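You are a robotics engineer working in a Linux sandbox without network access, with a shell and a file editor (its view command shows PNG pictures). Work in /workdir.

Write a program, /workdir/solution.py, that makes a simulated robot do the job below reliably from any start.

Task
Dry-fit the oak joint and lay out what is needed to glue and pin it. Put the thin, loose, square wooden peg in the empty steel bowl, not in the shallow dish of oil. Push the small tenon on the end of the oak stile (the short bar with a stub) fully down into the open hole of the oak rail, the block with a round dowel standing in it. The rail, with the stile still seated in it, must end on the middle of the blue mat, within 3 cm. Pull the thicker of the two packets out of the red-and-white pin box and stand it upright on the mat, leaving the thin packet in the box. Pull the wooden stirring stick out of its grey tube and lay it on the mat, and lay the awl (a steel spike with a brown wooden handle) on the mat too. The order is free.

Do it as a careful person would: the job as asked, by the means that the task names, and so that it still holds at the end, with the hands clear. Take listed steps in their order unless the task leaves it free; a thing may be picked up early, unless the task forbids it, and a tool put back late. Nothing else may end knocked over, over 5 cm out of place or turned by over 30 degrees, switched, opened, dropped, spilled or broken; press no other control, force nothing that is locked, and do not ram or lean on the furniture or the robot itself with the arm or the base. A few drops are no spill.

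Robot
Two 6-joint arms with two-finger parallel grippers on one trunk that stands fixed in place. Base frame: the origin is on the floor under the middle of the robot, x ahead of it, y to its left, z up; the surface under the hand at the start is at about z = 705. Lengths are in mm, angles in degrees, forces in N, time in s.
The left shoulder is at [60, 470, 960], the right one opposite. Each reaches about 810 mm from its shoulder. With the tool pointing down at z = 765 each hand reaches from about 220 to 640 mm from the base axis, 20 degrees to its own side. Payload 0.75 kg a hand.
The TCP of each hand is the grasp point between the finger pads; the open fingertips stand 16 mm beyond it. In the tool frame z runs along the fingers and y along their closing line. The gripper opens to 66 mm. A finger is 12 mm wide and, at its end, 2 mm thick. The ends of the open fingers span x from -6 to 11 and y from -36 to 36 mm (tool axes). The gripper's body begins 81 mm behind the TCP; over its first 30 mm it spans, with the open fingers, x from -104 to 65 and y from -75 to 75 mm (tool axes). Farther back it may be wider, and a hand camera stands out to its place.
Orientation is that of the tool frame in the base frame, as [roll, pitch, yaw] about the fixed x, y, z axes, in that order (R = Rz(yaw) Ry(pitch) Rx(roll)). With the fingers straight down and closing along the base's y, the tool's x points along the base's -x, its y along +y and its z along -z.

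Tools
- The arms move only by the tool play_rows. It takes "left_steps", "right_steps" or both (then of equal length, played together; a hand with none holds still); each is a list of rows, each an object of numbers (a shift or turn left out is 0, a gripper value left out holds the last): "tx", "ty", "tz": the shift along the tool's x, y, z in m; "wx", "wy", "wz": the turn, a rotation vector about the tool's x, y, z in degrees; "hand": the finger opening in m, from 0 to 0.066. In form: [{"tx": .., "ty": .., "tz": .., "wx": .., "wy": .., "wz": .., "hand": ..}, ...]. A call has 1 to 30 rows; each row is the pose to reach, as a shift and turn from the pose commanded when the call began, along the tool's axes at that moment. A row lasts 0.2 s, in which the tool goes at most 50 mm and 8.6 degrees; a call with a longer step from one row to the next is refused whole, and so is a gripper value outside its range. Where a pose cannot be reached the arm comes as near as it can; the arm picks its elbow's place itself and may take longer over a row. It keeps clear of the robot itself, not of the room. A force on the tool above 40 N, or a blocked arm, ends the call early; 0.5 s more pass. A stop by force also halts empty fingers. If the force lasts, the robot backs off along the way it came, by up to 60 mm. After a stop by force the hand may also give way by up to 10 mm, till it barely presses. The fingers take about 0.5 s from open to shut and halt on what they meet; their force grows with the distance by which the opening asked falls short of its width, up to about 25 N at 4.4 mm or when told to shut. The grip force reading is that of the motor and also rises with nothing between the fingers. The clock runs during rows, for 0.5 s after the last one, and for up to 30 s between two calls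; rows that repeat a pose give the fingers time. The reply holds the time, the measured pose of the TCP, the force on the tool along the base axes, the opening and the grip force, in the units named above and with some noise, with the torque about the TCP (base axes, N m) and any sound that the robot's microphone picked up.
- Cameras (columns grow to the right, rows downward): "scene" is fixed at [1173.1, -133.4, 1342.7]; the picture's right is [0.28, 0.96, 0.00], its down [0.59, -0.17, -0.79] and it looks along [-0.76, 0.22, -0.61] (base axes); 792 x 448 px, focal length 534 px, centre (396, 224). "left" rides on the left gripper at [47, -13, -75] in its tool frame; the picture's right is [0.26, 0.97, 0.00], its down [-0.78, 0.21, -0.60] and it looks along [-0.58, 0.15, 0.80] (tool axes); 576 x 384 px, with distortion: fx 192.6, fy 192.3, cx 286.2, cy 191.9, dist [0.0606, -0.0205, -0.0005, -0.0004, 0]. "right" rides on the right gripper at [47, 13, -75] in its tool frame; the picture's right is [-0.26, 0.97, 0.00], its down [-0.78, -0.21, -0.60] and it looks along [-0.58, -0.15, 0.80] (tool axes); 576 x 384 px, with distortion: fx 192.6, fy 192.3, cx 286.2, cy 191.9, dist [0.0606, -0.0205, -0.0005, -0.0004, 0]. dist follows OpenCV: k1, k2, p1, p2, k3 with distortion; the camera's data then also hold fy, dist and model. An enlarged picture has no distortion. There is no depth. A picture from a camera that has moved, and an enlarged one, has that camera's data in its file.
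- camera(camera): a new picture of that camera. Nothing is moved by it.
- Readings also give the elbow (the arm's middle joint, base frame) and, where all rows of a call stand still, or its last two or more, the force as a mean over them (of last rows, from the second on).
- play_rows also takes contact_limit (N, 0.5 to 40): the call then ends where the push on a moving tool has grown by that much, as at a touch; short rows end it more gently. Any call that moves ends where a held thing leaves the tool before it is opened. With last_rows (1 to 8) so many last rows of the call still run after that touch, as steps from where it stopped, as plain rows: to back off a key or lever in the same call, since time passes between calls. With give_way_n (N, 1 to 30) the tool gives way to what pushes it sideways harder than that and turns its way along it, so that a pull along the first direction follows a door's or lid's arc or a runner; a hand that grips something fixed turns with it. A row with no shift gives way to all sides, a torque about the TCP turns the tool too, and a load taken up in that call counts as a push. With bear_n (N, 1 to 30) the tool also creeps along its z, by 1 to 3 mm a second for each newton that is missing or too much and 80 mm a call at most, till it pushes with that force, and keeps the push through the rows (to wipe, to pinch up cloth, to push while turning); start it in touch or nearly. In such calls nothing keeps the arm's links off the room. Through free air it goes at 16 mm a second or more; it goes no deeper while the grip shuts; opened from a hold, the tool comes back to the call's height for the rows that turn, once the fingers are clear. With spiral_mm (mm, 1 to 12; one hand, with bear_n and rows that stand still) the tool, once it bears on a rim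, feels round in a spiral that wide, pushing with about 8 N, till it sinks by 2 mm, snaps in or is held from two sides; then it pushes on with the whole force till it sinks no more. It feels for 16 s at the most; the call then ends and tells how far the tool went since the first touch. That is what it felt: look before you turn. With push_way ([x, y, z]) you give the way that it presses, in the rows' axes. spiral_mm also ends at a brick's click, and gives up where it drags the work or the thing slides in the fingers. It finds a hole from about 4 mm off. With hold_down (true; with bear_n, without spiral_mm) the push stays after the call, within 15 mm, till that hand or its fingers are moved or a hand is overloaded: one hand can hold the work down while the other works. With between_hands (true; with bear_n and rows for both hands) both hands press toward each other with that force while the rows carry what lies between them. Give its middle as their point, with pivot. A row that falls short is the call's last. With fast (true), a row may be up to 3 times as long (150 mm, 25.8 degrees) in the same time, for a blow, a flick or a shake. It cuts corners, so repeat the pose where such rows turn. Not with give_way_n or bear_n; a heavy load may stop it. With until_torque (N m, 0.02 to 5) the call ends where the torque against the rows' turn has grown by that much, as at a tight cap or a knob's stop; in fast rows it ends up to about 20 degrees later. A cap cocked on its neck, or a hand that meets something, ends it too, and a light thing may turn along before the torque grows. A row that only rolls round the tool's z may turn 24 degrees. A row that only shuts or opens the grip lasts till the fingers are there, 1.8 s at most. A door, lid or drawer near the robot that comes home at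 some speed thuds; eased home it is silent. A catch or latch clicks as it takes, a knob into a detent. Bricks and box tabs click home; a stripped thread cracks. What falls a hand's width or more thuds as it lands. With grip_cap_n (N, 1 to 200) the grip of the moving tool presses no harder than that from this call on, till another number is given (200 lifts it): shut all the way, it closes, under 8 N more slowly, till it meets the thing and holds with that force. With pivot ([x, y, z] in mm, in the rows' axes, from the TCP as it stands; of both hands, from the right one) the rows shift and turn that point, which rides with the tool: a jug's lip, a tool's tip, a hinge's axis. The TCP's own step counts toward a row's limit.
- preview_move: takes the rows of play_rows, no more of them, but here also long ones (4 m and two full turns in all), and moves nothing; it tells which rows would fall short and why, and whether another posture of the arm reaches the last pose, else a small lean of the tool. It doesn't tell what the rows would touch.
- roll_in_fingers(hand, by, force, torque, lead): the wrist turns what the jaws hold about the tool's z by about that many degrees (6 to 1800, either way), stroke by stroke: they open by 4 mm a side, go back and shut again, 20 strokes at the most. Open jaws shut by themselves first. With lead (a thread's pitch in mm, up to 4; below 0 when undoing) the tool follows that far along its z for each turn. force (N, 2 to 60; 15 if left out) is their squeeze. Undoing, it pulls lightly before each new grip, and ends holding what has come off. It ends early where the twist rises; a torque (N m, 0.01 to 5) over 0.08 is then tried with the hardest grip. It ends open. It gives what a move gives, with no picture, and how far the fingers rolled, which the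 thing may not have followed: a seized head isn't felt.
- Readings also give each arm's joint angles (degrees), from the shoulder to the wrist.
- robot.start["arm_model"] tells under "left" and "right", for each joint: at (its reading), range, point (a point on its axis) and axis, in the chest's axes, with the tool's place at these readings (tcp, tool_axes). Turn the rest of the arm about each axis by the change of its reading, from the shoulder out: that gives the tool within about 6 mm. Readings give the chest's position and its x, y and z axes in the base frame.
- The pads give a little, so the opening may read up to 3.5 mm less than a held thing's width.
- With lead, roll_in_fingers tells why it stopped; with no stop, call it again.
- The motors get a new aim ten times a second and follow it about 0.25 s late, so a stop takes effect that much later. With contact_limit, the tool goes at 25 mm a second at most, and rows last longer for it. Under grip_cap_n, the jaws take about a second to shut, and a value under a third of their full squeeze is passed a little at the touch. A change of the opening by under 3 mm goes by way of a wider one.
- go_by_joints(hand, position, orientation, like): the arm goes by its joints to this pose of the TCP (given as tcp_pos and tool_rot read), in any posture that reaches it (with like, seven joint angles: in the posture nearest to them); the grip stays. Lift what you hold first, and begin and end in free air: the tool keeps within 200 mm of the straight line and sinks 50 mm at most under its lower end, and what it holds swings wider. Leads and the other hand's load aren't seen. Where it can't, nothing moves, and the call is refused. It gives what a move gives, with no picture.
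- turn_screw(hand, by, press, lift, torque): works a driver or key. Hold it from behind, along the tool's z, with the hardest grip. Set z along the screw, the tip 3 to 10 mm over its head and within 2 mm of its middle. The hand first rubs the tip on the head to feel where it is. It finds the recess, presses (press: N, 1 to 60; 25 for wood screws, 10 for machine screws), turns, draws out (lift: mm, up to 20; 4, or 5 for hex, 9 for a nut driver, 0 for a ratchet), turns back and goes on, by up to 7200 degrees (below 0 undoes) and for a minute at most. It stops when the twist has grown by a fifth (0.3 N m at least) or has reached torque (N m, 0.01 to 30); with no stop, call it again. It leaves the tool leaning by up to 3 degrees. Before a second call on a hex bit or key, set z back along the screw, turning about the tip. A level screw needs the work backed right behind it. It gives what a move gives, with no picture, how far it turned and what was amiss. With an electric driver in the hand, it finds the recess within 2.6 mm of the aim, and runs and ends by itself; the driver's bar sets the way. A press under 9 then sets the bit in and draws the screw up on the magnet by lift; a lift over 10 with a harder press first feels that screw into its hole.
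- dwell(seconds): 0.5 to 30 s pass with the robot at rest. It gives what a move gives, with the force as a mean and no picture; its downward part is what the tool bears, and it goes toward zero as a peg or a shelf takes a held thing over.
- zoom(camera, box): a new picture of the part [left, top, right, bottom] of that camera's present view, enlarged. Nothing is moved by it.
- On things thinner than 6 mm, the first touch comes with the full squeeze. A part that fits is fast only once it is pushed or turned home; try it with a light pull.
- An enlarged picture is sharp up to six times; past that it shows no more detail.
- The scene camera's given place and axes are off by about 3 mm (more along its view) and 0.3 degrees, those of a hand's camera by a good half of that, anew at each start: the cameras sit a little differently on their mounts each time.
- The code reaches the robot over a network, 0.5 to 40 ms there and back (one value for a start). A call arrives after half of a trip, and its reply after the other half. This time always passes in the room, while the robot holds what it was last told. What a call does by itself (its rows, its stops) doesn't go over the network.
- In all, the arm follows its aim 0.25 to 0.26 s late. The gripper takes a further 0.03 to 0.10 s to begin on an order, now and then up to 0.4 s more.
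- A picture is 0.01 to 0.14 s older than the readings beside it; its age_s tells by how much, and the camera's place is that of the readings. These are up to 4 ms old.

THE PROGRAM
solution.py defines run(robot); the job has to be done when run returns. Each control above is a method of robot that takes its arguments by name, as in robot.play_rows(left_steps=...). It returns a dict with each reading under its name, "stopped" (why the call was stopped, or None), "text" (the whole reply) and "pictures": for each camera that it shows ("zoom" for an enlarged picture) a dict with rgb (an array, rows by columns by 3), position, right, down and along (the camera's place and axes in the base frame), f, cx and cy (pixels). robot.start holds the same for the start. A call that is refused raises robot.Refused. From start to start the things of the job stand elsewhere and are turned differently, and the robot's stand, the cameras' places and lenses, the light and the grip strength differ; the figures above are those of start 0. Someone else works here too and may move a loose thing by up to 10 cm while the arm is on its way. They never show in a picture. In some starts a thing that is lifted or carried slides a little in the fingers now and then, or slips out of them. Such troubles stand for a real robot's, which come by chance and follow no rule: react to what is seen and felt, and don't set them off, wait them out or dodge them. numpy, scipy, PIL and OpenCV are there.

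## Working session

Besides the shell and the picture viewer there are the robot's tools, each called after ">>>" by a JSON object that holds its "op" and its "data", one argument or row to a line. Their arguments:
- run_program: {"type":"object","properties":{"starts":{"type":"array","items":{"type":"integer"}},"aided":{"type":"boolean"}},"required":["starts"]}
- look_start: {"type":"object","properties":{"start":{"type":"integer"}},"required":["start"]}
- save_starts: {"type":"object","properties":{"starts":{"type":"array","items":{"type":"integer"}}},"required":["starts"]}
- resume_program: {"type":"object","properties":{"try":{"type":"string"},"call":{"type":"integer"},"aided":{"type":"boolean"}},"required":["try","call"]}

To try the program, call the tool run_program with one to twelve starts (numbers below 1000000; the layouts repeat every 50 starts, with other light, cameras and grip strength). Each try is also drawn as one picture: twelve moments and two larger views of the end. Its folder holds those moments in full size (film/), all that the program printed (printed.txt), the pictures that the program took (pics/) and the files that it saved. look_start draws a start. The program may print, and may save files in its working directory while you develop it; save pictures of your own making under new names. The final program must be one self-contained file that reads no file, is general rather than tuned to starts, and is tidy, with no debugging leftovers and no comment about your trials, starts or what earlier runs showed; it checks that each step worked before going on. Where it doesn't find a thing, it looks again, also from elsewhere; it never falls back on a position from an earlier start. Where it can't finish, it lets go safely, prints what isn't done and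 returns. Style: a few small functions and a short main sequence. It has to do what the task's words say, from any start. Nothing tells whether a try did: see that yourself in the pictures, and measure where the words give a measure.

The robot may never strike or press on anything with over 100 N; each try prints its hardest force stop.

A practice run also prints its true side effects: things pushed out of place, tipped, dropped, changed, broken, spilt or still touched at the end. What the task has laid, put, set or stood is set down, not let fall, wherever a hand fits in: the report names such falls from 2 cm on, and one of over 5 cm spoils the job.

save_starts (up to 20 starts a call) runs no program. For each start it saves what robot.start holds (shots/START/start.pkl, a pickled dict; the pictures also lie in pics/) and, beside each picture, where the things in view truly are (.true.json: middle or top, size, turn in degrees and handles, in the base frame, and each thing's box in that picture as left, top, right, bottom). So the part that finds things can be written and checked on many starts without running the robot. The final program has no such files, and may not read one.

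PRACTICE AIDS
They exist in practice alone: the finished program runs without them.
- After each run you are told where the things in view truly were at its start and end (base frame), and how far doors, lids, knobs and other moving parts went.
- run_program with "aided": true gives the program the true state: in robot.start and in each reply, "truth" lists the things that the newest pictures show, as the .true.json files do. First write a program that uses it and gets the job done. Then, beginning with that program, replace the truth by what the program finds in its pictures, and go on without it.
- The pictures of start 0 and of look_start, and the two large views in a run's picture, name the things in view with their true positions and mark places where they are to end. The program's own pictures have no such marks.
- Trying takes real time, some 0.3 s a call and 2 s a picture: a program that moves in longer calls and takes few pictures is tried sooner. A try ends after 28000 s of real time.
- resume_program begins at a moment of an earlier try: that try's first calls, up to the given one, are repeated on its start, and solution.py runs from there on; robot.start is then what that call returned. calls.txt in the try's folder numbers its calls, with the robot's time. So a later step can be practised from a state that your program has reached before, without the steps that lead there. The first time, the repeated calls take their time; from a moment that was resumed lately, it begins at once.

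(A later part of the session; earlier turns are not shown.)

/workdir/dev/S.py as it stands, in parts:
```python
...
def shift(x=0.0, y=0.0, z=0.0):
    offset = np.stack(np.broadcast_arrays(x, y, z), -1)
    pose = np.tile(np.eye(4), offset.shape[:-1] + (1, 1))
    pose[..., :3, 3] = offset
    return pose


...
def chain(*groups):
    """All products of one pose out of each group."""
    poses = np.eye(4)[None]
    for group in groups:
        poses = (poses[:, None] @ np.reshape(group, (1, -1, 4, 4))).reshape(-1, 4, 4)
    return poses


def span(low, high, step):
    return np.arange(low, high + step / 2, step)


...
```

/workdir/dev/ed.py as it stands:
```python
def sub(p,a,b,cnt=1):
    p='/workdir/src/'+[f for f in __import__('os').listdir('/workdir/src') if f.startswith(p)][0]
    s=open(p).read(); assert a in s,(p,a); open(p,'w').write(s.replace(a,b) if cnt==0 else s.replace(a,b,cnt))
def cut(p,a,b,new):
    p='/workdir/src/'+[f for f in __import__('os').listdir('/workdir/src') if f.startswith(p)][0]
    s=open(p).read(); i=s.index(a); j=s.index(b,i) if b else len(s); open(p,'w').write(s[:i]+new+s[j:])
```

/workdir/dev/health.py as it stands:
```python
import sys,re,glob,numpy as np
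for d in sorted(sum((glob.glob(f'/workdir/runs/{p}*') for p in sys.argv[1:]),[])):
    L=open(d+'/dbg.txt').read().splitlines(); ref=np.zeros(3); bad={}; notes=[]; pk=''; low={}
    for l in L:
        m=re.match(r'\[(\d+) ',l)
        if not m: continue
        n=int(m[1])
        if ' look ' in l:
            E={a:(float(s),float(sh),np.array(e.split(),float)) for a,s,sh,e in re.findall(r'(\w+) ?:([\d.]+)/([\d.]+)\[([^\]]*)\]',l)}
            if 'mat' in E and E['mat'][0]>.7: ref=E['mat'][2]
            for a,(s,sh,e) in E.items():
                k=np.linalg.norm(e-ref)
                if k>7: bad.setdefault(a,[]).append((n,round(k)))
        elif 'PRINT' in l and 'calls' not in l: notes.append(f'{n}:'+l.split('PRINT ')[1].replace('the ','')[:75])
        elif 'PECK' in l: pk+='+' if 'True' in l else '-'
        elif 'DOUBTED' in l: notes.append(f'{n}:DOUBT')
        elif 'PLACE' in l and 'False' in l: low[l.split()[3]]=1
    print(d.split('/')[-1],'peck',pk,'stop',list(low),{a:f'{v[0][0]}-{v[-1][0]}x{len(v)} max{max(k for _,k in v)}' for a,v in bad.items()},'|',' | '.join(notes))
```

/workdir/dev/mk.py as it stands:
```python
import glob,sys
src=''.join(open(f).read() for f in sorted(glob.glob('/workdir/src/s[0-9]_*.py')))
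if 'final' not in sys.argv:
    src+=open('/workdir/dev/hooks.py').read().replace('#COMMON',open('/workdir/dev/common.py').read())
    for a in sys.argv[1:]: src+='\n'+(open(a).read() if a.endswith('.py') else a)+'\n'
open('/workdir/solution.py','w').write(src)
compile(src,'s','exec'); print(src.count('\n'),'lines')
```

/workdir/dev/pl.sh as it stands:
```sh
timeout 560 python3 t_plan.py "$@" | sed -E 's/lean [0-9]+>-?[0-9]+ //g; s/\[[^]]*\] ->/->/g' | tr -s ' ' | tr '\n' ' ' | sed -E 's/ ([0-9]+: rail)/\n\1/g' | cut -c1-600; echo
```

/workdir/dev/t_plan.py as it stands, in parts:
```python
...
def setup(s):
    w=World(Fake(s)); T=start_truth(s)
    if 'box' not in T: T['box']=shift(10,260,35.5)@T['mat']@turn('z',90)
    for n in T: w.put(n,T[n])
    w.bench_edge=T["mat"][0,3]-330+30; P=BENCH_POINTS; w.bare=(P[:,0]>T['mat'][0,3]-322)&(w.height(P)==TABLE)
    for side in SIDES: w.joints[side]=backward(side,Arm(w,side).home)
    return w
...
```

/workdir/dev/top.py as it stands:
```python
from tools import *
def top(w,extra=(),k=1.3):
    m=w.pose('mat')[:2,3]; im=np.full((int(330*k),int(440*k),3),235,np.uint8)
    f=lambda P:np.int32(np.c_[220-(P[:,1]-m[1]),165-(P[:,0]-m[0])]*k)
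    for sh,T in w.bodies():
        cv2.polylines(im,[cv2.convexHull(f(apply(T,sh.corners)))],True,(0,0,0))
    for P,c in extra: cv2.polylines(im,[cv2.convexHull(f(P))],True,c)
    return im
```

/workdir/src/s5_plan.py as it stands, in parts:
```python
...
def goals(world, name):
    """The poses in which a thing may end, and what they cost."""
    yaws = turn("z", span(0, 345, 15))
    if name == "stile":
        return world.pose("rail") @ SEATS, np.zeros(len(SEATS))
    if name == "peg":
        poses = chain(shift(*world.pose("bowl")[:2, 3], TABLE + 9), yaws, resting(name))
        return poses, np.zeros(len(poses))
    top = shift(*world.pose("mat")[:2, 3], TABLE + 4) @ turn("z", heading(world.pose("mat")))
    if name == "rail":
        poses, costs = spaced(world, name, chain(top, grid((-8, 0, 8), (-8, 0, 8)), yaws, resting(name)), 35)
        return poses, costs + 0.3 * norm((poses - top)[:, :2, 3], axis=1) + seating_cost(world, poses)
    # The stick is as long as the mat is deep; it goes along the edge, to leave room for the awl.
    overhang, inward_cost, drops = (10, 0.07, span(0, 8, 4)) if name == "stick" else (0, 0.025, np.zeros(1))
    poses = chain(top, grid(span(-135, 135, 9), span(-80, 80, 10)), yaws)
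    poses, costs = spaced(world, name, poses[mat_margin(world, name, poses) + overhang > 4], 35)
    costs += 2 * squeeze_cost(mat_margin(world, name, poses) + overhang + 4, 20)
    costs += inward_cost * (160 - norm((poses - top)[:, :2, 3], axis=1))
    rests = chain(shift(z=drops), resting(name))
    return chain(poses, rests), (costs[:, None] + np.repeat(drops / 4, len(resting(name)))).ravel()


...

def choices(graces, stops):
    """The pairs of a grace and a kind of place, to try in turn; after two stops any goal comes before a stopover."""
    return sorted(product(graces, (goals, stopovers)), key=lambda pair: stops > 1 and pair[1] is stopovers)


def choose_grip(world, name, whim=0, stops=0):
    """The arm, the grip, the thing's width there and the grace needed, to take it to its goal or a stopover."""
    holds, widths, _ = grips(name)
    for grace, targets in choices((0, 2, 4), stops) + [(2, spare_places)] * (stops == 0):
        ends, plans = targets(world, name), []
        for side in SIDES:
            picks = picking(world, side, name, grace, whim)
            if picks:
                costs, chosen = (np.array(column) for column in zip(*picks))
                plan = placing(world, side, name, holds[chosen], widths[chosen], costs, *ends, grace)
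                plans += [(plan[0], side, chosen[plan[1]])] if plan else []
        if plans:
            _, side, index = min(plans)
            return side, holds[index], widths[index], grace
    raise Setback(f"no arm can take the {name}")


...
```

```bash
cd /workdir/dev; export OMP_NUM_THREADS=1 OPENBLAS_NUM_THREADS=1; cat > e_tmp.py <<'E'
from ed import *
cut('s5','def choices(','def choose_grip(','''def choices(graces, stops):
    """The pairs of a grace and a kind of place, to try in turn; each stop made moves the stopovers down the list."""
    return sorted(product(graces, (goals, stopovers)), key=lambda pair: pair[0] + 3 * stops * (pair[1] is stopovers))


''')
E
python3 e_tmp.py; sed -i 's/-330+30; P/-330+18; P/' t_plan.py; python3 -c "import tools"; bash pl.sh $(seq 0 19) > /tmp/b.txt & sleep 2; bash pl.sh $(seq 20 39) > /tmp/c.txt; wait; cat /tmp/b.txt /tmp/c.txt | sed -E 's/ lean [0-9]+>-?[0-9]+//g; s/\. /,/g; s/\.\]/]/g; s/\[ /[/g; s/ -> //g; s/rail \| r\[[^]]*\] y-?[0-9]+//; s/packet \| l\[[^]]*\] y-?[0-9]+//; s/ y-?[0-9]+//g' | tr -s ' ' | cut -c1-260
```

```text
0: rail x 289.0 peg | r[355,65] stile | r[560,-195] stick | l[380,-150] | r[580,-286] awl | l[380,-120] | r[350,-300] | r[640,-187] 33s
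1: rail x 414.0 peg | r[312,121] stile | r[560,-195] stick | l[320,-120] | r[580,-295] awl | l[380,-90] | r[640,-205] 13s
2: rail x 326.0 peg | l[458,92] stile | r[590,-160] stick | l[380,-120] | r[630,-295] awl | l[380,-60] | r[610,-232] 10s
3: rail x 437.0 peg | r[373,139] stile | r[560,-195] stick | l[350,-90] | r[580,-286] awl | l[380,-120] | r[650,-187] 14s
4: rail x 483.0 peg | r[393,123] stile | r[591,-120] stick | l[380,-120] | r[630,-245] awl | l[440,0] | r[610,-200] 16s
5: rail x 385.0 peg | r[428,82] stile | r[540,-210] stick | l[320,-120] | r[580,-345] awl | l[320,-30] | r[560,-300] 11s
6: rail x 423.0 peg | r[395,34] stile | r[540,-210] stick | l[380,-150] | r[580,-345] awl | l[320,-120] | r[560,-291] 10s
7: rail x 351.0 peg | r[364,124] stile | r[560,-195] stick | l[320,-120] | r[580,-295] awl | l[320,-60] | r[640,-205] 13s
8: rail x 324.0 peg | r[260,72] stile | r[350,-180] | r[502,-238] stick | l[290,-150] | r[530,-345] awl | l[290,-120] | r[550,-291] 13s
9: rail x 272.0 peg | l[343,133] stile | r[560,-145] stick | l[350,-90] | r[580,-245] awl | l[380,-30] | r[640,-155] 13s
10: rail x 396.0 peg | r[350,90] | l[485,149] stile | r[591,-120] stick | l[380,-60] | r[630,-245] awl | l[440,30] | r[610,-200] 17s
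11: rail x 384.0 peg | r[352,103] stile | r[560,-195] stick | l[320,-120] | r[580,-295] awl | l[380,-60] | r[640,-205] 14s
12: rail x 280.0 peg | l[433,162] stile | r[560,-145] stick | l[380,-60] | r[580,-245] awl | l[320,120] | r[640,-155] 13s
13: rail x 372.0 peg | r[346,104] stile | r[560,-195] stick | l[320,-120] | r[580,-295] awl | l[410,0] | r[640,-205] 15s
14: rail x 371.0 peg | l[359,148] stile | r[560,-145] stick | l[350,-90] | r[580,-245] awl | l[380,-30] | r[640,-155] 14s
15: rail x 229.0 peg | l[369,165] stile | r[350,-180] | r[530,-70] stick | l[350,-90] | r[530,-245] awl | l[460,-92] 12s
16: rail x 450.0 peg | r[350,30] | l[354,256] stile | r[591,-120] stick | l[380,-60] | r[630,-245] awl | l[380,60] | r[610,-200] 16s
17: rail x 320.0 peg | l[301,145] stile | r[350,-180] | r[491,-120] stick | l[290,-150] | r[530,-245] awl | l[290,-30] | r[520,-191] 16s
18: rail x 369.0 peg | l[451,170] stile | r[591,-120] stick | l[380,-60] | r[630,-245] awl | GRACE l[440,30] | r[610,-200] 15s
19: rail x 427.0 peg | r[371,128] stile | r[560,-195] stick | l[320,-120] | r[580,-295] awl | l[320,-30] | r[640,-205] 13s 

20: rail x 442.0 peg | r[419,90] stile | r[560,-195] stick | l[320,-120] | r[580,-295] awl | l[320,0] | r[640,-205] 15s
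21: rail x 410.0 peg | r[350,60] | l[436,119] stile | r[590,-160] stick | l[380,-120] | r[630,-295] awl | l[380,-30] | r[610,-232] 14s
22: rail x 495.0 peg | r[377,132] stile | r[591,-120] stick | l[380,-90] | r[630,-245] awl | l[440,-30] | r[610,-200] 13s
23: rail x 312.0 peg | r[319,107] stile | r[560,-195] stick | l[320,-120] | r[580,-295] awl | l[380,-60] | r[640,-205] 13s
24: rail x 483.0 peg | r[431,76] stile | r[590,-160] stick | l[440,-120] | r[630,-295] awl | l[410,-30] | r[610,-232] 10s
25: rail x 434.0 peg | r[308,108] stile | r[560,-195] stick | l[320,-120] | r[580,-295] awl | l[350,-60] | r[640,-205] 12s
26: rail x 334.0 peg | r[429,60] stile | r[540,-210] stick | l[320,-120] | r[580,-345] awl | l[380,-60] | r[560,-300] 12s
27: rail x 282.0 peg | r[385,119] stile | r[560,-195] stick | l[320,-120] | r[580,-295] awl | l[320,-30] | r[640,-205] 12s
28: rail x 432.0 peg | r[323,78] stile | r[560,-195] stick | l[380,-150] | r[580,-286] awl | l[380,-120] | r[350,-300] | r[640,-187] 30s
29: rail x 292.0 peg | r[307,113] stile | r[560,-195] stick | l[320,-120] | r[580,-295] awl | l[380,-60] | r[640,-205] 13s
30: rail x 266.0 peg | r[297,52] stile | r[350,-180] | r[502,-238] stick | l[320,-150] | r[530,-345] awl | l[380,0] | r[550,-291] 14s
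31: rail x 429.0 peg | r[333,104] stile | r[560,-195] stick | l[320,-120] | r[580,-295] awl | l[380,-60] | r[640,-205] 13s
32: rail x 427.0 peg | r[320,0] | l[312,223] stile | r[560,-145] stick | l[380,-60] | r[580,-245] awl | l[410,60] | r[640,-155] 15s
33: rail x 414.0 peg | r[350,30] | l[432,127] stile | r[590,-160] stick | l[380,-90] | r[630,-295] awl | l[380,-30] | r[610,-232] 13s
34: rail x 389.0 peg | r[350,116] stile | r[560,-195] stick | l[320,-120] | r[580,-295] awl | l[380,-90] | r[640,-205] 13s
35: rail x 422.0 peg | r[380,30] | l[359,229] stile | r[590,-160] stick | l[380,-90] | r[630,-295] awl | l[380,30] | r[610,-232] 13s
36: rail x 298.0 peg | r[316,123] stile | r[560,-195] stick | l[320,-120] | r[580,-295] awl | l[320,-60] | r[640,-205] 12s
37: rail x 325.0 peg | r[362,69] stile | r[540,-210] stick | l[320,-150] | r[580,-345] awl | l[380,-60] | r[560,-300] 12s
38: rail x 276.0 peg | l[428,93] stile | r[560,-195] stick | l[320,-120] | r[580,-295] awl | l[380,-30] | r[640,-205] 13s
39: rail x 271.0 peg | r[261,103] stile | r[350,-210] | r[491,-170] stick | l[290,-150] | r[530,-295] awl | l[350,0] | r[540,-241] 15s 
```

```bash
cd /workdir/dev; export OMP_NUM_THREADS=1 OPENBLAS_NUM_THREADS=1; python3 t_plan.py 0 | tail -3 & python3 t_plan.py 1 | tail -3; wait
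```

```text
   packet | l lean 45>0 [-27.   0.  51.] -> [520. -61.] y-75 lean 45>-75
   stick | l lean 43>0 [-39.  -0. -18.] -> [ 320. -120.] y-90 lean 38>-90 | r lean 0>153 [ 71.  -0. -15.] -> [ 580. -295.] y180 lean 0>63
   awl | l lean 27>-41 [-45.  -1.   7.] -> [380. -90.] y-60 lean 27>-74 | r lean 20>-39 [-51.  -1.   4.] -> [ 640. -205.] y75 lean 20>54 16s
   packet | l lean 45>0 [-27.   0.  51.] -> [520. -61.] y-75 lean 45>-75
   stick | l lean 43>0 [-39.  -0. -18.] -> [ 380. -150.] y-60 lean 38>-60 | r lean 8>120 [ 53.  -0. -16.] -> [ 580. -286.] y-165 lean 8>15
   awl | l lean 29>-26 [-46.  -5.  13.] -> [ 380. -120.] y-60 lean 20>-81 | r lean 8>5 [-40.  -1.   4.] -> [ 350. -300.] y-90 lean 8>-155 | r lean 33>-90 [-52.   0.   2.] -> [ 640. -187.] y75 lean 34>75 34s
```

```bash
cd /workdir/dev; export OMP_NUM_THREADS=1 OPENBLAS_NUM_THREADS=1; cat > e_tmp.py <<'E'
from ed import *
sub('s5','''    overhang, inward_cost, drops = (10, 0.07, span(0, 8, 4)) if name == "stick" else (0, 0.025, np.zeros(1))
''','''    overhang, inward_cost, skew_cost, drops = (10, 0.07, 12, span(0, 8, 4)) if name == "stick" else (0, 0.025, 0, np.zeros(1))
''')
sub('s5','''axis=1))
    rests = chain(shift(z=drops)''','''axis=1)) + skew_cost * abs(poses[:, :3, 0] @ top[:3, 0])
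    rests = chain(shift(z=drops)''')
E
python3 e_tmp.py; python3 -c "import tools"; timeout 570 python3 t_pack.py A 0 3 6 28 8 17 39 30 18 15 5 12 > /tmp/b.txt & sleep 2;  timeout 570 python3 t_pack.py D 2 4 10 16 21 22 24 33 35 37 9 19 > /tmp/c.txt; wait; cat /tmp/b.txt /tmp/c.txt
```

```text
0: | stick 1 w16 lean 0>-0 room 8 margin 0 pc 0.8 | awl 1 w37 lean 20>54 room 7 margin 21 pc 3.0 16s
3: | stick 1 w16 lean 8>-0 room 8 margin 0 pc 0.8 | awl 1 w37 lean 34>64 room 6 margin 21 pc 3.5 16s
6: | stick 1 w16 lean 8>-0 room 30 margin 0 pc 1.1 | awl 1 w37 lean 8>65 room 10 margin 15 pc 0.9 12s
28: | stick 1 w16 lean 0>-0 room 9 margin 0 pc 0.8 | awl 1 w37 lean 27>61 room 9 margin 21 pc 2.8 13s
8: | stick 1 w16 lean 7>180 room 10 margin 0 pc 1.1 | awl 1 w37 lean 4>-0 room 7 margin 25 pc 1.2 14s
17: | stick 1 w16 lean 0>-0 room 28 margin 0 pc 1.2 | awl 1 w37 lean 8>62 room 10 margin 25 pc 1.8 18s
39: | stick 1 w16 lean 0>-0 room 30 margin 0 pc 1.0 | awl 1 w37 lean 4>-0 room 9 margin 25 pc 3.1 17s
30: | stick 1 w16 lean 0>-0 room 9 margin 0 pc 0.9 | awl 1 w37 lean 11>75 room 11 margin 11 pc 1.7 14s
18: | stick 1 w16 lean 15>-0 room 30 margin 0 pc 1.6 | awl 1 w37 lean 20>21 room 7 margin 15 pc 1.4 13s
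15: | stick 1 w16 lean 0>-0 room 15 margin 0 pc 1.2 | awl 0 w37 lean 25>-28 room 2 margin 11 pc 6.6 13s
5: | stick 1 w16 lean 8>-0 room 30 margin 0 pc 1.1 | awl 1 w37 lean 15>76 room 8 margin 15 pc 1.0 14s
12: | stick 1 w16 lean 8>-0 room 8 margin 0 pc 1.0 | awl 1 w37 lean 27>61 room 10 margin 21 pc 3.3 13s
2: | stick 1 w16 lean 15>-0 room 30 margin 0 pc 1.8 | awl 1 w37 lean 18>15 room 9 margin 15 pc 1.2 14s
4: | stick 1 w16 lean 15>-0 room 23 margin 0 pc 2.6 | awl 1 w37 lean 20>36 room 3 margin 15 pc 1.4 21s
10: | stick 1 w16 lean 15>-0 room 28 margin 0 pc 1.6 | awl 1 w37 lean 27>14 room 7 margin 15 pc 2.2 16s
16: | stick 1 w16 lean 15>-0 room 28 margin 0 pc 1.6 | awl 1 w37 lean 18>30 room 6 margin 40 pc 1.6 17s
21: | stick 1 w16 lean 15>-0 room 30 margin 0 pc 1.8 | awl 1 w37 lean 18>15 room 9 margin 15 pc 1.2 15s
22: | stick 1 w16 lean 15>-0 room 24 margin 0 pc 2.6 | awl 1 w37 lean 30>57 room 6 margin 13 pc 2.5 18s
24: | stick 1 w16 lean 15>-0 room 30 margin 0 pc 1.8 | awl 1 w37 lean 20>36 room 8 margin 15 pc 1.3 13s
33: | stick 1 w16 lean 15>-0 room 30 margin 0 pc 1.8 | awl 1 w37 lean 18>15 room 9 margin 15 pc 1.2 14s
35: | stick 1 w16 lean 15>-0 room 30 margin 0 pc 1.8 | awl 1 w37 lean 18>15 room 9 margin 15 pc 1.2 14s
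37: | stick 1 w16 lean 0>-0 room 30 margin 0 pc 1.3 | awl 1 w37 lean 8>65 room 6 margin 15 pc 0.9 13s
9: | stick 1 w16 lean 8>-0 room 8 margin 0 pc 1.0 | awl 1 w37 lean 27>61 room 8 margin 21 pc 3.3 14s
19: | stick 1 w16 lean 0>-0 room 8 margin 0 pc 0.8 | awl 1 w37 lean 27>61 room 8 margin 21 pc 2.8 13s
```

```bash
cd /workdir/dev; grep -n "bench_edge\|skew_cost\|def spare_places\|def choices" ../src/*.py | cut -c1-170; python3 mk.py
```

```text
../src/s3_world.py:37:        self.bare, self.bench_edge = np.zeros(len(BENCH_POINTS), bool), np.inf
../src/s3_world.py:212:            self.bench_edge = rows[counts > 15].min(initial=self.bench_edge)
../src/s5_plan.py:126:    overhang, inward_cost, skew_cost, drops = (10, 0.07, 12, span(0, 8, 4)) if name == "stick" else (0, 0.025, 0, np.zeros(1))
../src/s5_plan.py:130:    costs += inward_cost * (160 - norm((poses - top)[:, :2, 3], axis=1)) + skew_cost * abs(poses[:, :3, 0] @ top[:3, 0])
../src/s5_plan.py:144:    costs += squeeze_cost(footprint[..., 0].min(1) - world.bench_edge + 12, 25)
../src/s5_plan.py:163:def spare_places(world, name):
../src/s5_plan.py:200:def choices(graces, stops):
1686 lines
```

>>> {"op": "run_program", "data": {
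  "starts": [110,121,116,135,132,100,117,128],
  "aided": true
}}

```text
start 110: the program ran to its end; ended at 629 s after 336 calls; force stops 0; side effects: none; picture: runs/025_start110/film.png
truly, at the start (base frame, mm): square oak peg middle [385.0, -87.0, 750.0], turned -86.0 degrees; steel parts dish middle [485.0, 149.0, 728.0], turned 18.0 degrees; tenoned oak stile middle [372.0, -180.0, 720.0], turned -90.0 degrees; rail mortise top [396.0, -98.0, 717.0], turned -90.0 degrees; dowelled oak rail middle [396.0, -58.0, 725.0], turned -90.0 degrees; top side of the mat top [630.0, -110.0, 709.0], turned -90.0 degrees; thick pin packet middle [628.0, 164.0, 752.0], turned -90.0 degrees; stirring stick middle [485.0, 290.0, 808.0], turned -90.0 degrees; marking awl middle [638.0, 365.0, 725.0], turned -52.0 degrees; tight dowel middle [396.0, -18.0, 761.0], slid to 0.0 (shut 0.0, open 20.0); stick holder middle [470.0, 290.0, 760.0], turned -90.0 degrees; non-slip mat middle [630.0, -110.0, 707.0], turned -90.0 degrees; thin pin packet middle [660.0, 125.0, 763.0], turned -90.0 degrees; panel pin box middle [640.0, 150.0, 742.0], turned -90.0 degrees; abrasives drawer middle [504.0, -213.0, 551.0], slid to 0.0 (shut 0.0, open 380.0)
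truly, at the end (base frame, mm): square oak peg middle [487.0, 147.0, 719.0], turned 61.0 degrees; steel parts dish middle [486.0, 149.0, 728.0], turned 17.0 degrees; tenoned oak stile middle [604.0, -137.0, 781.0], turned 135.0 degrees; dowelled oak rail middle [632.0, -110.0, 729.0], turned -135.0 degrees; top side of the mat top [630.0, -110.0, 709.0], turned -90.0 degrees; thick pin packet middle [590.0, -12.0, 752.0], turned -135.0 degrees; stirring stick middle [630.0, -246.0, 712.0], turned -90.0 degrees; marking awl middle [681.0, -162.0, 729.0], turned -31.0 degrees; stick holder middle [470.0, 290.0, 760.0], turned -90.0 degrees
truly, parts that move: tight dowel slides from 0 (shut) to 20 (open) mm: 0 at the start, 0 to 0 on the way, 0 at the end; abrasives drawer slides from 0 (shut) to 380 (open) mm: 0 at the start, 0 to 0 on the way, 0 at the end; tapes drawer slides from 0 (shut) to 380 (open) mm: 0 at the start, 0 to 0 on the way, 0 at the end; sander switch turns from -12 (shut) to 12 (open) degrees: -12 at the start, -12 to -12 on the way, -12 at the end; moisture meter key slides from 0 (shut) to 2 (open) mm: -0 at the start, -0 to -0 on the way, -0 at the end
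calls 336 sim 629.2 cpu 309

start 121: the program ran to its end; ended at 636 s after 326 calls; force stops 0; side effects: none; picture: runs/025_start121/film.png
truly, at the start (base frame, mm): square oak peg middle [399.0, -88.0, 750.0], turned -86.0 degrees; steel parts dish middle [436.0, 119.0, 728.0], turned 43.0 degrees; tenoned oak stile middle [372.0, -230.0, 720.0], turned -90.0 degrees; rail mortise top [410.0, -99.0, 717.0], turned -90.0 degrees; dowelled oak rail middle [410.0, -59.0, 725.0], turned -90.0 degrees; top side of the mat top [630.0, -160.0, 709.0], turned -90.0 degrees; thick pin packet middle [628.0, 114.0, 752.0], turned -90.0 degrees; stirring stick middle [485.0, 240.0, 808.0], turned -90.0 degrees; marking awl middle [621.0, 301.0, 725.0], turned 29.0 degrees; tight dowel middle [410.0, -19.0, 761.0], slid to 0.0 (shut 0.0, open 20.0); stick holder middle [470.0, 240.0, 760.0], turned -90.0 degrees; non-slip mat middle [630.0, -160.0, 707.0], turned -90.0 degrees; thin pin packet middle [660.0, 75.0, 763.0], turned -90.0 degrees; panel pin box middle [640.0, 100.0, 742.0], turned -90.0 degrees
truly, at the end (base frame, mm): square oak peg middle [486.0, 90.0, 717.0], turned -60.0 degrees; steel parts dish middle [485.0, 90.0, 728.0], turned 44.0 degrees; tenoned oak stile middle [604.0, -186.0, 781.0], turned 135.0 degrees; rail mortise top [604.0, -187.0, 721.0], turned -135.0 degrees; dowelled oak rail middle [632.0, -159.0, 729.0], turned -135.0 degrees; top side of the mat top [630.0, -160.0, 709.0], turned -90.0 degrees; thick pin packet middle [592.0, -55.0, 752.0], turned -120.0 degrees; stirring stick middle [631.0, -295.0, 712.0], turned -90.0 degrees; marking awl middle [684.0, -205.0, 729.0], turned -30.0 degrees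; stick holder middle [471.0, 239.0, 760.0], turned -90.0 degrees
truly, parts that move: tight dowel slides from 0 (shut) to 20 (open) mm: 0 at the start, 0 to 0 on the way, 0 at the end; abrasives drawer slides from 0 (shut) to 380 (open) mm: 0 at the start, 0 to 0 on the way, 0 at the end; marking drawer slides from 0 (shut) to 380 (open) mm: 0 at the start, 0 to 0 on the way, 0 at the end; sander switch turns from -12 (shut) to 12 (open) degrees: -12 at the start, -12 to -12 on the way, -12 at the end; tapes drawer slides from 0 (shut) to 380 (open) mm: 0 at the start, 0 to 0 on the way, 0 at the end; moisture meter key slides from 0 (shut) to 2 (open) mm: -0 at the start, -0 to -0 on the way, -0 at the end
calls 326 sim 635.6 cpu 336

start 116: the program ran to its end; ended at 730 s after 384 calls; force stops 0; side effects: none; picture: runs/025_start116/film.png
truly, at the start (base frame, mm): square oak peg middle [439.0, -64.0, 750.0], turned -86.0 degrees; steel parts dish middle [354.0, 256.0, 728.0], turned 86.0 degrees; tenoned oak stile middle [372.0, -180.0, 720.0], turned -90.0 degrees; rail mortise top [450.0, -75.0, 717.0], turned -90.0 degrees; dowelled oak rail middle [450.0, -35.0, 725.0], turned -90.0 degrees; top side of the mat top [630.0, -110.0, 709.0], turned -90.0 degrees; thick pin packet middle [628.0, 164.0, 752.0], turned -90.0 degrees; stirring stick middle [485.0, 290.0, 808.0], turned -90.0 degrees; marking awl middle [656.0, 347.0, 725.0], turned 23.0 degrees; tight dowel middle [450.0, 5.0, 761.0], slid to 0.0 (shut 0.0, open 20.0); stick holder middle [470.0, 290.0, 760.0], turned -90.0 degrees; thin pin packet middle [660.0, 125.0, 763.0], turned -90.0 degrees; panel pin box middle [640.0, 150.0, 742.0], turned -90.0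 degrees
truly, at the end (base frame, mm): square oak peg middle [354.0, 255.0, 717.0], turned 61.0 degrees; steel parts dish middle [354.0, 256.0, 728.0], turned 86.0 degrees; tenoned oak stile middle [594.0, -118.0, 781.0], turned 106.0 degrees; dowelled oak rail middle [632.0, -109.0, 729.0], turned -165.0 degrees; top side of the mat top [630.0, -110.0, 709.0], turned -90.0 degrees; thick pin packet middle [602.0, -3.0, 752.0], turned -120.0 degrees; stirring stick middle [629.0, -244.0, 712.0], turned -90.0 degrees; marking awl middle [611.0, -202.0, 728.0], turned -92.0 degrees; stick holder middle [471.0, 289.0, 760.0], turned -89.0 degrees
truly, parts that move: tight dowel slides from 0 (shut) to 20 (open) mm: 0 at the start, 0 to 0 on the way, 0 at the end; abrasives drawer slides from 0 (shut) to 380 (open) mm: 0 at the start, 0 to 0 on the way, 0 at the end; tapes drawer slides from 0 (shut) to 380 (open) mm: 0 at the start, 0 to 0 on the way, 0 at the end; sander switch turns from -12 (shut) to 12 (open) degrees: -12 at the start, -12 to -12 on the way, -12 at the end; moisture meter key slides from 0 (shut) to 2 (open) mm: -0 at the start, -0 to -0 on the way, -0 at the end
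calls 384 sim 729.9 cpu 360

start 135: the program ran to its end; ended at 675 s after 348 calls; force stops 0; side effects: none; picture: runs/025_start135/film.png
truly, at the start (base frame, mm): square oak peg middle [411.0, -152.0, 750.0], turned -86.0 degrees; steel parts dish middle [359.0, 229.0, 728.0], turned 88.0 degrees; tenoned oak stile middle [372.0, -230.0, 720.0], turned -90.0 degrees; rail mortise top [422.0, -163.0, 717.0], turned -90.0 degrees; dowelled oak rail middle [422.0, -123.0, 725.0], turned -90.0 degrees; top side of the mat top [630.0, -160.0, 709.0], turned -90.0 degrees; thick pin packet middle [628.0, 114.0, 752.0], turned -90.0 degrees; stirring stick middle [485.0, 240.0, 808.0], turned -90.0 degrees; marking awl middle [674.0, 301.0, 725.0], turned 23.0 degrees; tight dowel middle [422.0, -83.0, 761.0], slid to 0.0 (shut 0.0, open 20.0); stick holder middle [470.0, 240.0, 760.0], turned -90.0 degrees; thin pin packet middle [660.0, 75.0, 763.0], turned -90.0 degrees; panel pin box middle [640.0, 100.0, 742.0], turned -90.0 degrees; non-slip mat middle [630.0, -160.0, 707.0], turned -90.0 degrees
truly, at the end (base frame, mm): square oak peg middle [357.0, 228.0, 717.0], turned 60.0 degrees; steel parts dish middle [358.0, 229.0, 728.0], turned 88.0 degrees; tenoned oak stile middle [594.0, -170.0, 781.0], turned 105.0 degrees; rail mortise top [593.0, -170.0, 721.0], turned -165.0 degrees; dowelled oak rail middle [632.0, -160.0, 729.0], turned -165.0 degrees; top side of the mat top [630.0, -162.0, 709.0], turned -90.0 degrees; thick pin packet middle [590.0, -54.0, 752.0], turned -120.0 degrees; stirring stick middle [630.0, -297.0, 712.0], turned -90.0 degrees; marking awl middle [610.0, -251.0, 729.0], turned -91.0 degrees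; stick holder middle [470.0, 240.0, 760.0], turned -90.0 degrees
truly, parts that move: tight dowel slides from 0 (shut) to 20 (open) mm: 0 at the start, 0 to 0 on the way, 0 at the end; abrasives drawer slides from 0 (shut) to 380 (open) mm: 0 at the start, 0 to 0 on the way, 0 at the end; marking drawer slides from 0 (shut) to 380 (open) mm: 0 at the start, 0 to 0 on the way, 0 at the end; tapes drawer slides from 0 (shut) to 380 (open) mm: 0 at the start, 0 to 0 on the way, 0 at the end; sander switch turns from -12 (shut) to 12 (open) degrees: -12 at the start, -12 to -12 on the way, -12 at the end; moisture meter key slides from 0 (shut) to 2 (open) mm: -0 at the start, -0 to -0 on the way, -0 at the end
calls 348 sim 675.0 cpu 336

start 132: the program ran to its end; ended at 664 s after 369 calls; force stops 0; side effects: none; picture: runs/025_start132/film.png
truly, at the start (base frame, mm): square oak peg middle [416.0, -157.0, 750.0], turned -86.0 degrees; steel parts dish middle [312.0, 223.0, 728.0], turned -78.0 degrees; tenoned oak stile middle [323.0, -180.0, 720.0], turned -90.0 degrees; rail mortise top [427.0, -168.0, 717.0], turned -90.0 degrees; dowelled oak rail middle [427.0, -128.0, 725.0], turned -90.0 degrees; top side of the mat top [580.0, -110.0, 709.0], turned -90.0 degrees; thick pin packet middle [578.0, 164.0, 752.0], turned -90.0 degrees; stirring stick middle [435.0, 290.0, 808.0], turned -90.0 degrees; marking awl middle [612.0, 347.0, 725.0], turned -140.0 degrees; stick holder middle [420.0, 290.0, 760.0], turned -90.0 degrees; tight dowel middle [427.0, -88.0, 761.0], slid to 0.0 (shut 0.0, open 20.0); thin pin packet middle [610.0, 125.0, 763.0], turned -90.0 degrees; panel pin box middle [590.0, 150.0, 742.0], turned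 -90.0 degrees
truly, at the end (base frame, mm): square oak peg middle [311.0, 223.0, 717.0], turned 45.0 degrees; steel parts dish middle [312.0, 223.0, 728.0], turned -78.0 degrees; tenoned oak stile middle [545.0, -119.0, 781.0], turned 105.0 degrees; rail mortise top [544.0, -120.0, 721.0], turned -165.0 degrees; dowelled oak rail middle [583.0, -110.0, 729.0], turned -165.0 degrees; top side of the mat top [580.0, -110.0, 709.0], turned -90.0 degrees; thick pin packet middle [541.0, -1.0, 752.0], turned -120.0 degrees; stirring stick middle [581.0, -245.0, 712.0], turned -90.0 degrees; marking awl middle [562.0, -197.0, 729.0], turned -90.0 degrees; stick holder middle [421.0, 290.0, 760.0], turned -90.0 degrees
truly, parts that move: tight dowel slides from 0 (shut) to 20 (open) mm: 0 at the start, 0 to 0 on the way, 0 at the end; abrasives drawer slides from 0 (shut) to 380 (open) mm: 0 at the start, 0 to 0 on the way, 0 at the end; tapes drawer slides from 0 (shut) to 380 (open) mm: 0 at the start, 0 to 0 on the way, 0 at the end; sander switch turns from -12 (shut) to 12 (open) degrees: -12 at the start, -12 to -12 on the way, -12 at the end; moisture meter key slides from 0 (shut) to 2 (open) mm: -0 at the start, -0 to -0 on the way, -0 at the end
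calls 369 sim 663.7 cpu 337

start 100: the program ran to its end; ended at 601 s after 327 calls; force stops 0; side effects: none; picture: runs/025_start100/film.png
truly, at the start (base frame, mm): square oak peg middle [278.0, -131.0, 750.0], turned -86.0 degrees; steel parts dish middle [355.0, 65.0, 728.0], turned 18.0 degrees; tenoned oak stile middle [322.0, -230.0, 720.0], turned -90.0 degrees; rail mortise top [289.0, -142.0, 717.0], turned -90.0 degrees; dowelled oak rail middle [289.0, -102.0, 725.0], turned -90.0 degrees; top side of the mat top [580.0, -160.0, 709.0], turned -90.0 degrees; thick pin packet middle [578.0, 114.0, 752.0], turned -90.0 degrees; stirring stick middle [435.0, 240.0, 808.0], turned -90.0 degrees; marking awl middle [711.0, 263.0, 725.0], turned -164.0 degrees; stick holder middle [420.0, 240.0, 760.0], turned -90.0 degrees; tight dowel middle [289.0, -62.0, 761.0], slid to 0.0 (shut 0.0, open 20.0); thin pin packet middle [610.0, 75.0, 763.0], turned -90.0 degrees; panel pin box middle [590.0, 100.0, 742.0], turned -90.0 degrees
truly, at the end (base frame, mm): square oak peg middle [354.0, 61.0, 717.0], turned 150.0 degrees; steel parts dish middle [354.0, 62.0, 728.0], turned 17.0 degrees; tenoned oak stile middle [542.0, -159.0, 781.0], turned 180.0 degrees; rail mortise top [541.0, -158.0, 721.0], turned 180.0 degrees; dowelled oak rail middle [581.0, -158.0, 729.0], turned 180.0 degrees; top side of the mat top [580.0, -160.0, 709.0], turned -90.0 degrees; thick pin packet middle [541.0, -51.0, 752.0], turned -120.0 degrees; stirring stick middle [579.0, -295.0, 712.0], turned -90.0 degrees; marking awl middle [562.0, -246.0, 727.0], turned -86.0 degrees; stick holder middle [420.0, 240.0, 760.0], turned -90.0 degrees
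truly, parts that move: tight dowel slides from 0 (shut) to 20 (open) mm: 0 at the start, 0 to 0 on the way, 0 at the end; abrasives drawer slides from 0 (shut) to 380 (open) mm: 0 at the start, 0 to 0 on the way, 0 at the end; tapes drawer slides from 0 (shut) to 380 (open) mm: 0 at the start, 0 to 0 on the way, 0 at the end; sander switch turns from -12 (shut) to 12 (open) degrees: -12 at the start, -12 to -12 on the way, -12 at the end; moisture meter key slides from 0 (shut) to 2 (open) mm: -0 at the start, -0 to -0 on the way, -0 at the end
calls 327 sim 600.9 cpu 296

start 117: the program ran to its end; ended at 1007 s after 410 calls; force stops 0; side effects: none; picture: runs/025_start117/film.png
truly, at the start (base frame, mm): square oak peg middle [309.0, -34.0, 750.0], turned -86.0 degrees; steel parts dish middle [301.0, 145.0, 728.0], turned 3.0 degrees; tenoned oak stile middle [273.0, -180.0, 720.0], turned -90.0 degrees; rail mortise top [320.0, -45.0, 717.0], turned -90.0 degrees; dowelled oak rail middle [320.0, -5.0, 725.0], turned -90.0 degrees; top side of the mat top [530.0, -110.0, 709.0], turned -90.0 degrees; thick pin packet middle [528.0, 164.0, 752.0], turned -90.0 degrees; stirring stick middle [385.0, 290.0, 808.0], turned -90.0 degrees; marking awl middle [642.0, 231.0, 725.0], turned -2.0 degrees; tight dowel middle [320.0, 35.0, 761.0], slid to 0.0 (shut 0.0, open 20.0); non-slip mat middle [530.0, -110.0, 707.0], turned -90.0 degrees; stick holder middle [370.0, 290.0, 760.0], turned -90.0 degrees; thin pin packet middle [560.0, 125.0, 763.0], turned -90.0 degrees; panel pin box middle [540.0, 150.0, 742.0], turned -90.0 degrees; glue brush middle [620.0, -410.0, 713.0], turned 8.0 degrees
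truly, at the end (base frame, mm): square oak peg middle [302.0, 142.0, 719.0], turned -136.0 degrees; steel parts dish middle [302.0, 144.0, 728.0], turned 4.0 degrees; tenoned oak stile middle [511.0, -141.0, 781.0], turned 60.0 degrees; rail mortise top [511.0, -142.0, 721.0], turned -120.0 degrees; dowelled oak rail middle [531.0, -108.0, 729.0], turned -120.0 degrees; thick pin packet middle [470.0, -11.0, 752.0], turned 180.0 degrees; stirring stick middle [451.0, -172.0, 712.0], turned 0.0 degrees; marking awl middle [581.0, -188.0, 729.0], turned -14.0 degrees; stick holder middle [371.0, 290.0, 760.0], turned -90.0 degrees
truly, parts that move: tight dowel slides from 0 (shut) to 20 (open) mm: 0 at the start, 0 to 0 on the way, 0 at the end; sander switch turns from -12 (shut) to 12 (open) degrees: -12 at the start, -12 to -12 on the way, -12 at the end; moisture meter key slides from 0 (shut) to 2 (open) mm: -0 at the start, -0 to -0 on the way, -0 at the end; abrasives drawer slides from 0 (shut) to 380 (open) mm: 0 at the start, 0 to 0 on the way, 0 at the end
calls 410 sim 1006.4 cpu 662

start 128: the program ran to its end; ended at 636 s after 338 calls; force stops 0; side effects: none; picture: runs/025_start128/film.png
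truly, at the start (base frame, mm): square oak peg middle [421.0, -164.0, 750.0], turned -86.0 degrees; steel parts dish middle [323.0, 78.0, 728.0], turned -103.0 degrees; tenoned oak stile middle [323.0, -230.0, 720.0], turned -90.0 degrees; rail mortise top [432.0, -175.0, 717.0], turned -90.0 degrees; dowelled oak rail middle [432.0, -135.0, 725.0], turned -90.0 degrees; top side of the mat top [580.0, -160.0, 709.0], turned -90.0 degrees; thick pin packet middle [578.0, 114.0, 752.0], turned -90.0 degrees; stirring stick middle [435.0, 240.0, 808.0], turned -90.0 degrees; marking awl middle [610.0, 291.0, 725.0], turned -19.0 degrees; stick holder middle [420.0, 240.0, 760.0], turned -90.0 degrees; tight dowel middle [432.0, -95.0, 761.0], slid to 0.0 (shut 0.0, open 20.0); thin pin packet middle [610.0, 75.0, 763.0], turned -90.0 degrees; panel pin box middle [590.0, 100.0, 742.0], turned -90.0 degrees; non-slip mat middle [580.0, -160.0, 707.0], turned -90.0 degrees
truly, at the end (base frame, mm): square oak peg middle [323.0, 77.0, 717.0], turned -30.0 degrees; steel parts dish middle [323.0, 77.0, 728.0], turned -104.0 degrees; tenoned oak stile middle [542.0, -158.0, 781.0], turned 179.0 degrees; rail mortise top [541.0, -158.0, 721.0], turned 180.0 degrees; dowelled oak rail middle [581.0, -158.0, 729.0], turned 180.0 degrees; top side of the mat top [580.0, -160.0, 709.0], turned -90.0 degrees; thick pin packet middle [550.0, -60.0, 752.0], turned -135.0 degrees; stirring stick middle [581.0, -293.0, 712.0], turned -90.0 degrees; marking awl middle [562.0, -231.0, 729.0], turned -74.0 degrees; stick holder middle [420.0, 240.0, 760.0], turned -90.0 degrees
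truly, parts that move: tight dowel slides from 0 (shut) to 20 (open) mm: 0 at the start, 0 to 0 on the way, 0 at the end; abrasives drawer slides from 0 (shut) to 380 (open) mm: 0 at the start, 0 to 0 on the way, 0 at the end; tapes drawer slides from 0 (shut) to 380 (open) mm: 0 at the start, 0 to 0 on the way, 0 at the end; sander switch turns from -12 (shut) to 12 (open) degrees: -12 at the start, -12 to -12 on the way, -12 at the end
calls 338 sim 636.1 cpu 319
```

```bash
cd /workdir/dev; python3 health.py 025 | cut -c1-600; grep -E "GRIP|PLACE|PRINT|PECK" ../runs/025_start117/dbg.txt | cut -c1-200 | tail -22
```

```text
025_start100 peck -+ stop ['stick', 'awl'] {} | 
025_start110 peck + stop ['peg', 'stick', 'awl'] {} | 
025_start116 peck -+ stop ['peg', 'stick', 'awl'] {} | 96:rail has slipped out of fingers  | 206:left arm was stopped: stopped in row 10 (left hand): held thing left tool; 
025_start117 peck -+ stop ['stile', 'stick', 'awl'] {'thin': '18-240x16 max8', 'packe': '18-21x4 max8', 'awl': '310-310x3 max66'} | 247:hand no longer fits at stick  | 248:there is no place to set down stick  | 260:there is no place to set down stick  | 260:there is no place to set down stick  | 310:awl has moved 
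025_start121 peck + stop ['peg', 'stick', 'awl'] {'bowl': '54-54x3 max60'} | 194:stick has moved 
025_start128 peck -+ stop ['stick', 'awl'] {} | 157:left arm was stopped: stopped in row 9 (left hand): held thing left tool; c
025_start132 peck -+ stop ['peg', 'stick', 'awl'] {'rail': '92-95x4 max91'} | 95:rail has moved 
025_start135 peck + stop ['peg', 'stick', 'awl'] {} | 98:right arm was stopped: stopped in row 6 (right hand): held thing left tool;
[112 370s] PLACE stile False 1 [ 350. -180.  720.] 120 hand [ 353.9 -186.9  724.8] lean 7 toward -60 x -60 0.4s
[128 397s] GRIP stile right w 40 grace 0 [ 357.6 -190.8  729. ] lean 38 toward 120 x -60 q [  27.    41.9  107.5   52.1   48.6 -132.2] site [-14.    0.    9.2] 0.0s
[144 421s] PLACE stile True 1 [ 514.8 -146.9  781.9] -44 hand [ 508.1 -143.1  796.6] lean 52 toward -30 x -30 0.0s
[170 456s] PECK False
[182 470s] PECK True
[190 478s] GRIP packet left w 44 grace 2 [499.2 160.3 799.6] lean 30 toward 0 x -180 q [ 42.1  37.1  92.8 -38.9  34.7  70.1] site [-28.2   0.   51.2] 3.6s
[209 512s] PLACE packet True 1 [474.7 -14.8 752. ] -90 hand [473.9  13.9 801.9] lean 31 toward -88 x 89 0.2s
[225 538s] GRIP stick left w 16 grace 0 [377.  286.6 849.4] lean 44 toward -1 x -2 q [ 44.4   7.6 141.6 -98.8  29.8 -48.9] site [-38.9  -0.  -18.2] 1.5s
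[240 566s] PLACE stick False 1 [ 290. -150.  708.] -90 hand [ 289.6 -112.3  726.5] lean 38 toward -90 x 91 1.0s
[247 575s] PRINT the hand no longer fits at the stick 
[248 583s] PRINT there is no place to set down the stick 
[260 624s] PRINT there is no place to set down the stick 
[260 624s] PRINT there is no place to set down the stick 
[305 776s] GRIP awl left w 5 grace 0 [625.6 211.7 728. ] lean 19 toward -58 x 68 q [ 21.   64.4  49.2  12.8  54.1 -97.9] site [42.5  2.9 10.9] 6.6s
[310 811s] PRINT the awl has moved 
[311 821s] GRIP awl left w 15 grace 0 [643.4 234.3 729.5] lean 25 toward -53 x 83 q [ 17.6  62.6  54.2  19.   46.7 -89.8] site [5.6 2.8 9.9] 2.9s
[323 842s] PLACE awl False 1 [380.  -60.  720.1] 90 hand [377.  -52.9 730. ] lean 25 toward -50 x 85 2.2s
[339 872s] GRIP awl right w 37 grace 0 [378.3 -92.2 727.5] lean 8 toward 25 x -89 q [ 52.2  44.7  89.3  -7.4  39.2 -29.9] site [-31.7   0.7   5.2] 1.6s
[355 902s] PLACE awl True 1 [ 585.4 -195.   724.1] 75 hand [ 576.6 -224.5  731.1] lean 9 toward 16 x -104 0.6s
[377 944s] GRIP stick right w 16 grace 0 [ 290.9 -109.3  722.6] lean 0 toward 61 x -90 q [ 58.2  40.  100.5  -1.5  39.9 -28.1] site [-51.   0.  15.] 0.7s
[389 973s] PLACE stick True 1 [ 455.1 -176.9  720. ] 90 hand [ 455.3 -226.1  735.7] lean 1 toward 143 x -90 0.1s
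[410 1006s] PRINT calls 410 sim 1006.4 cpu 662
```

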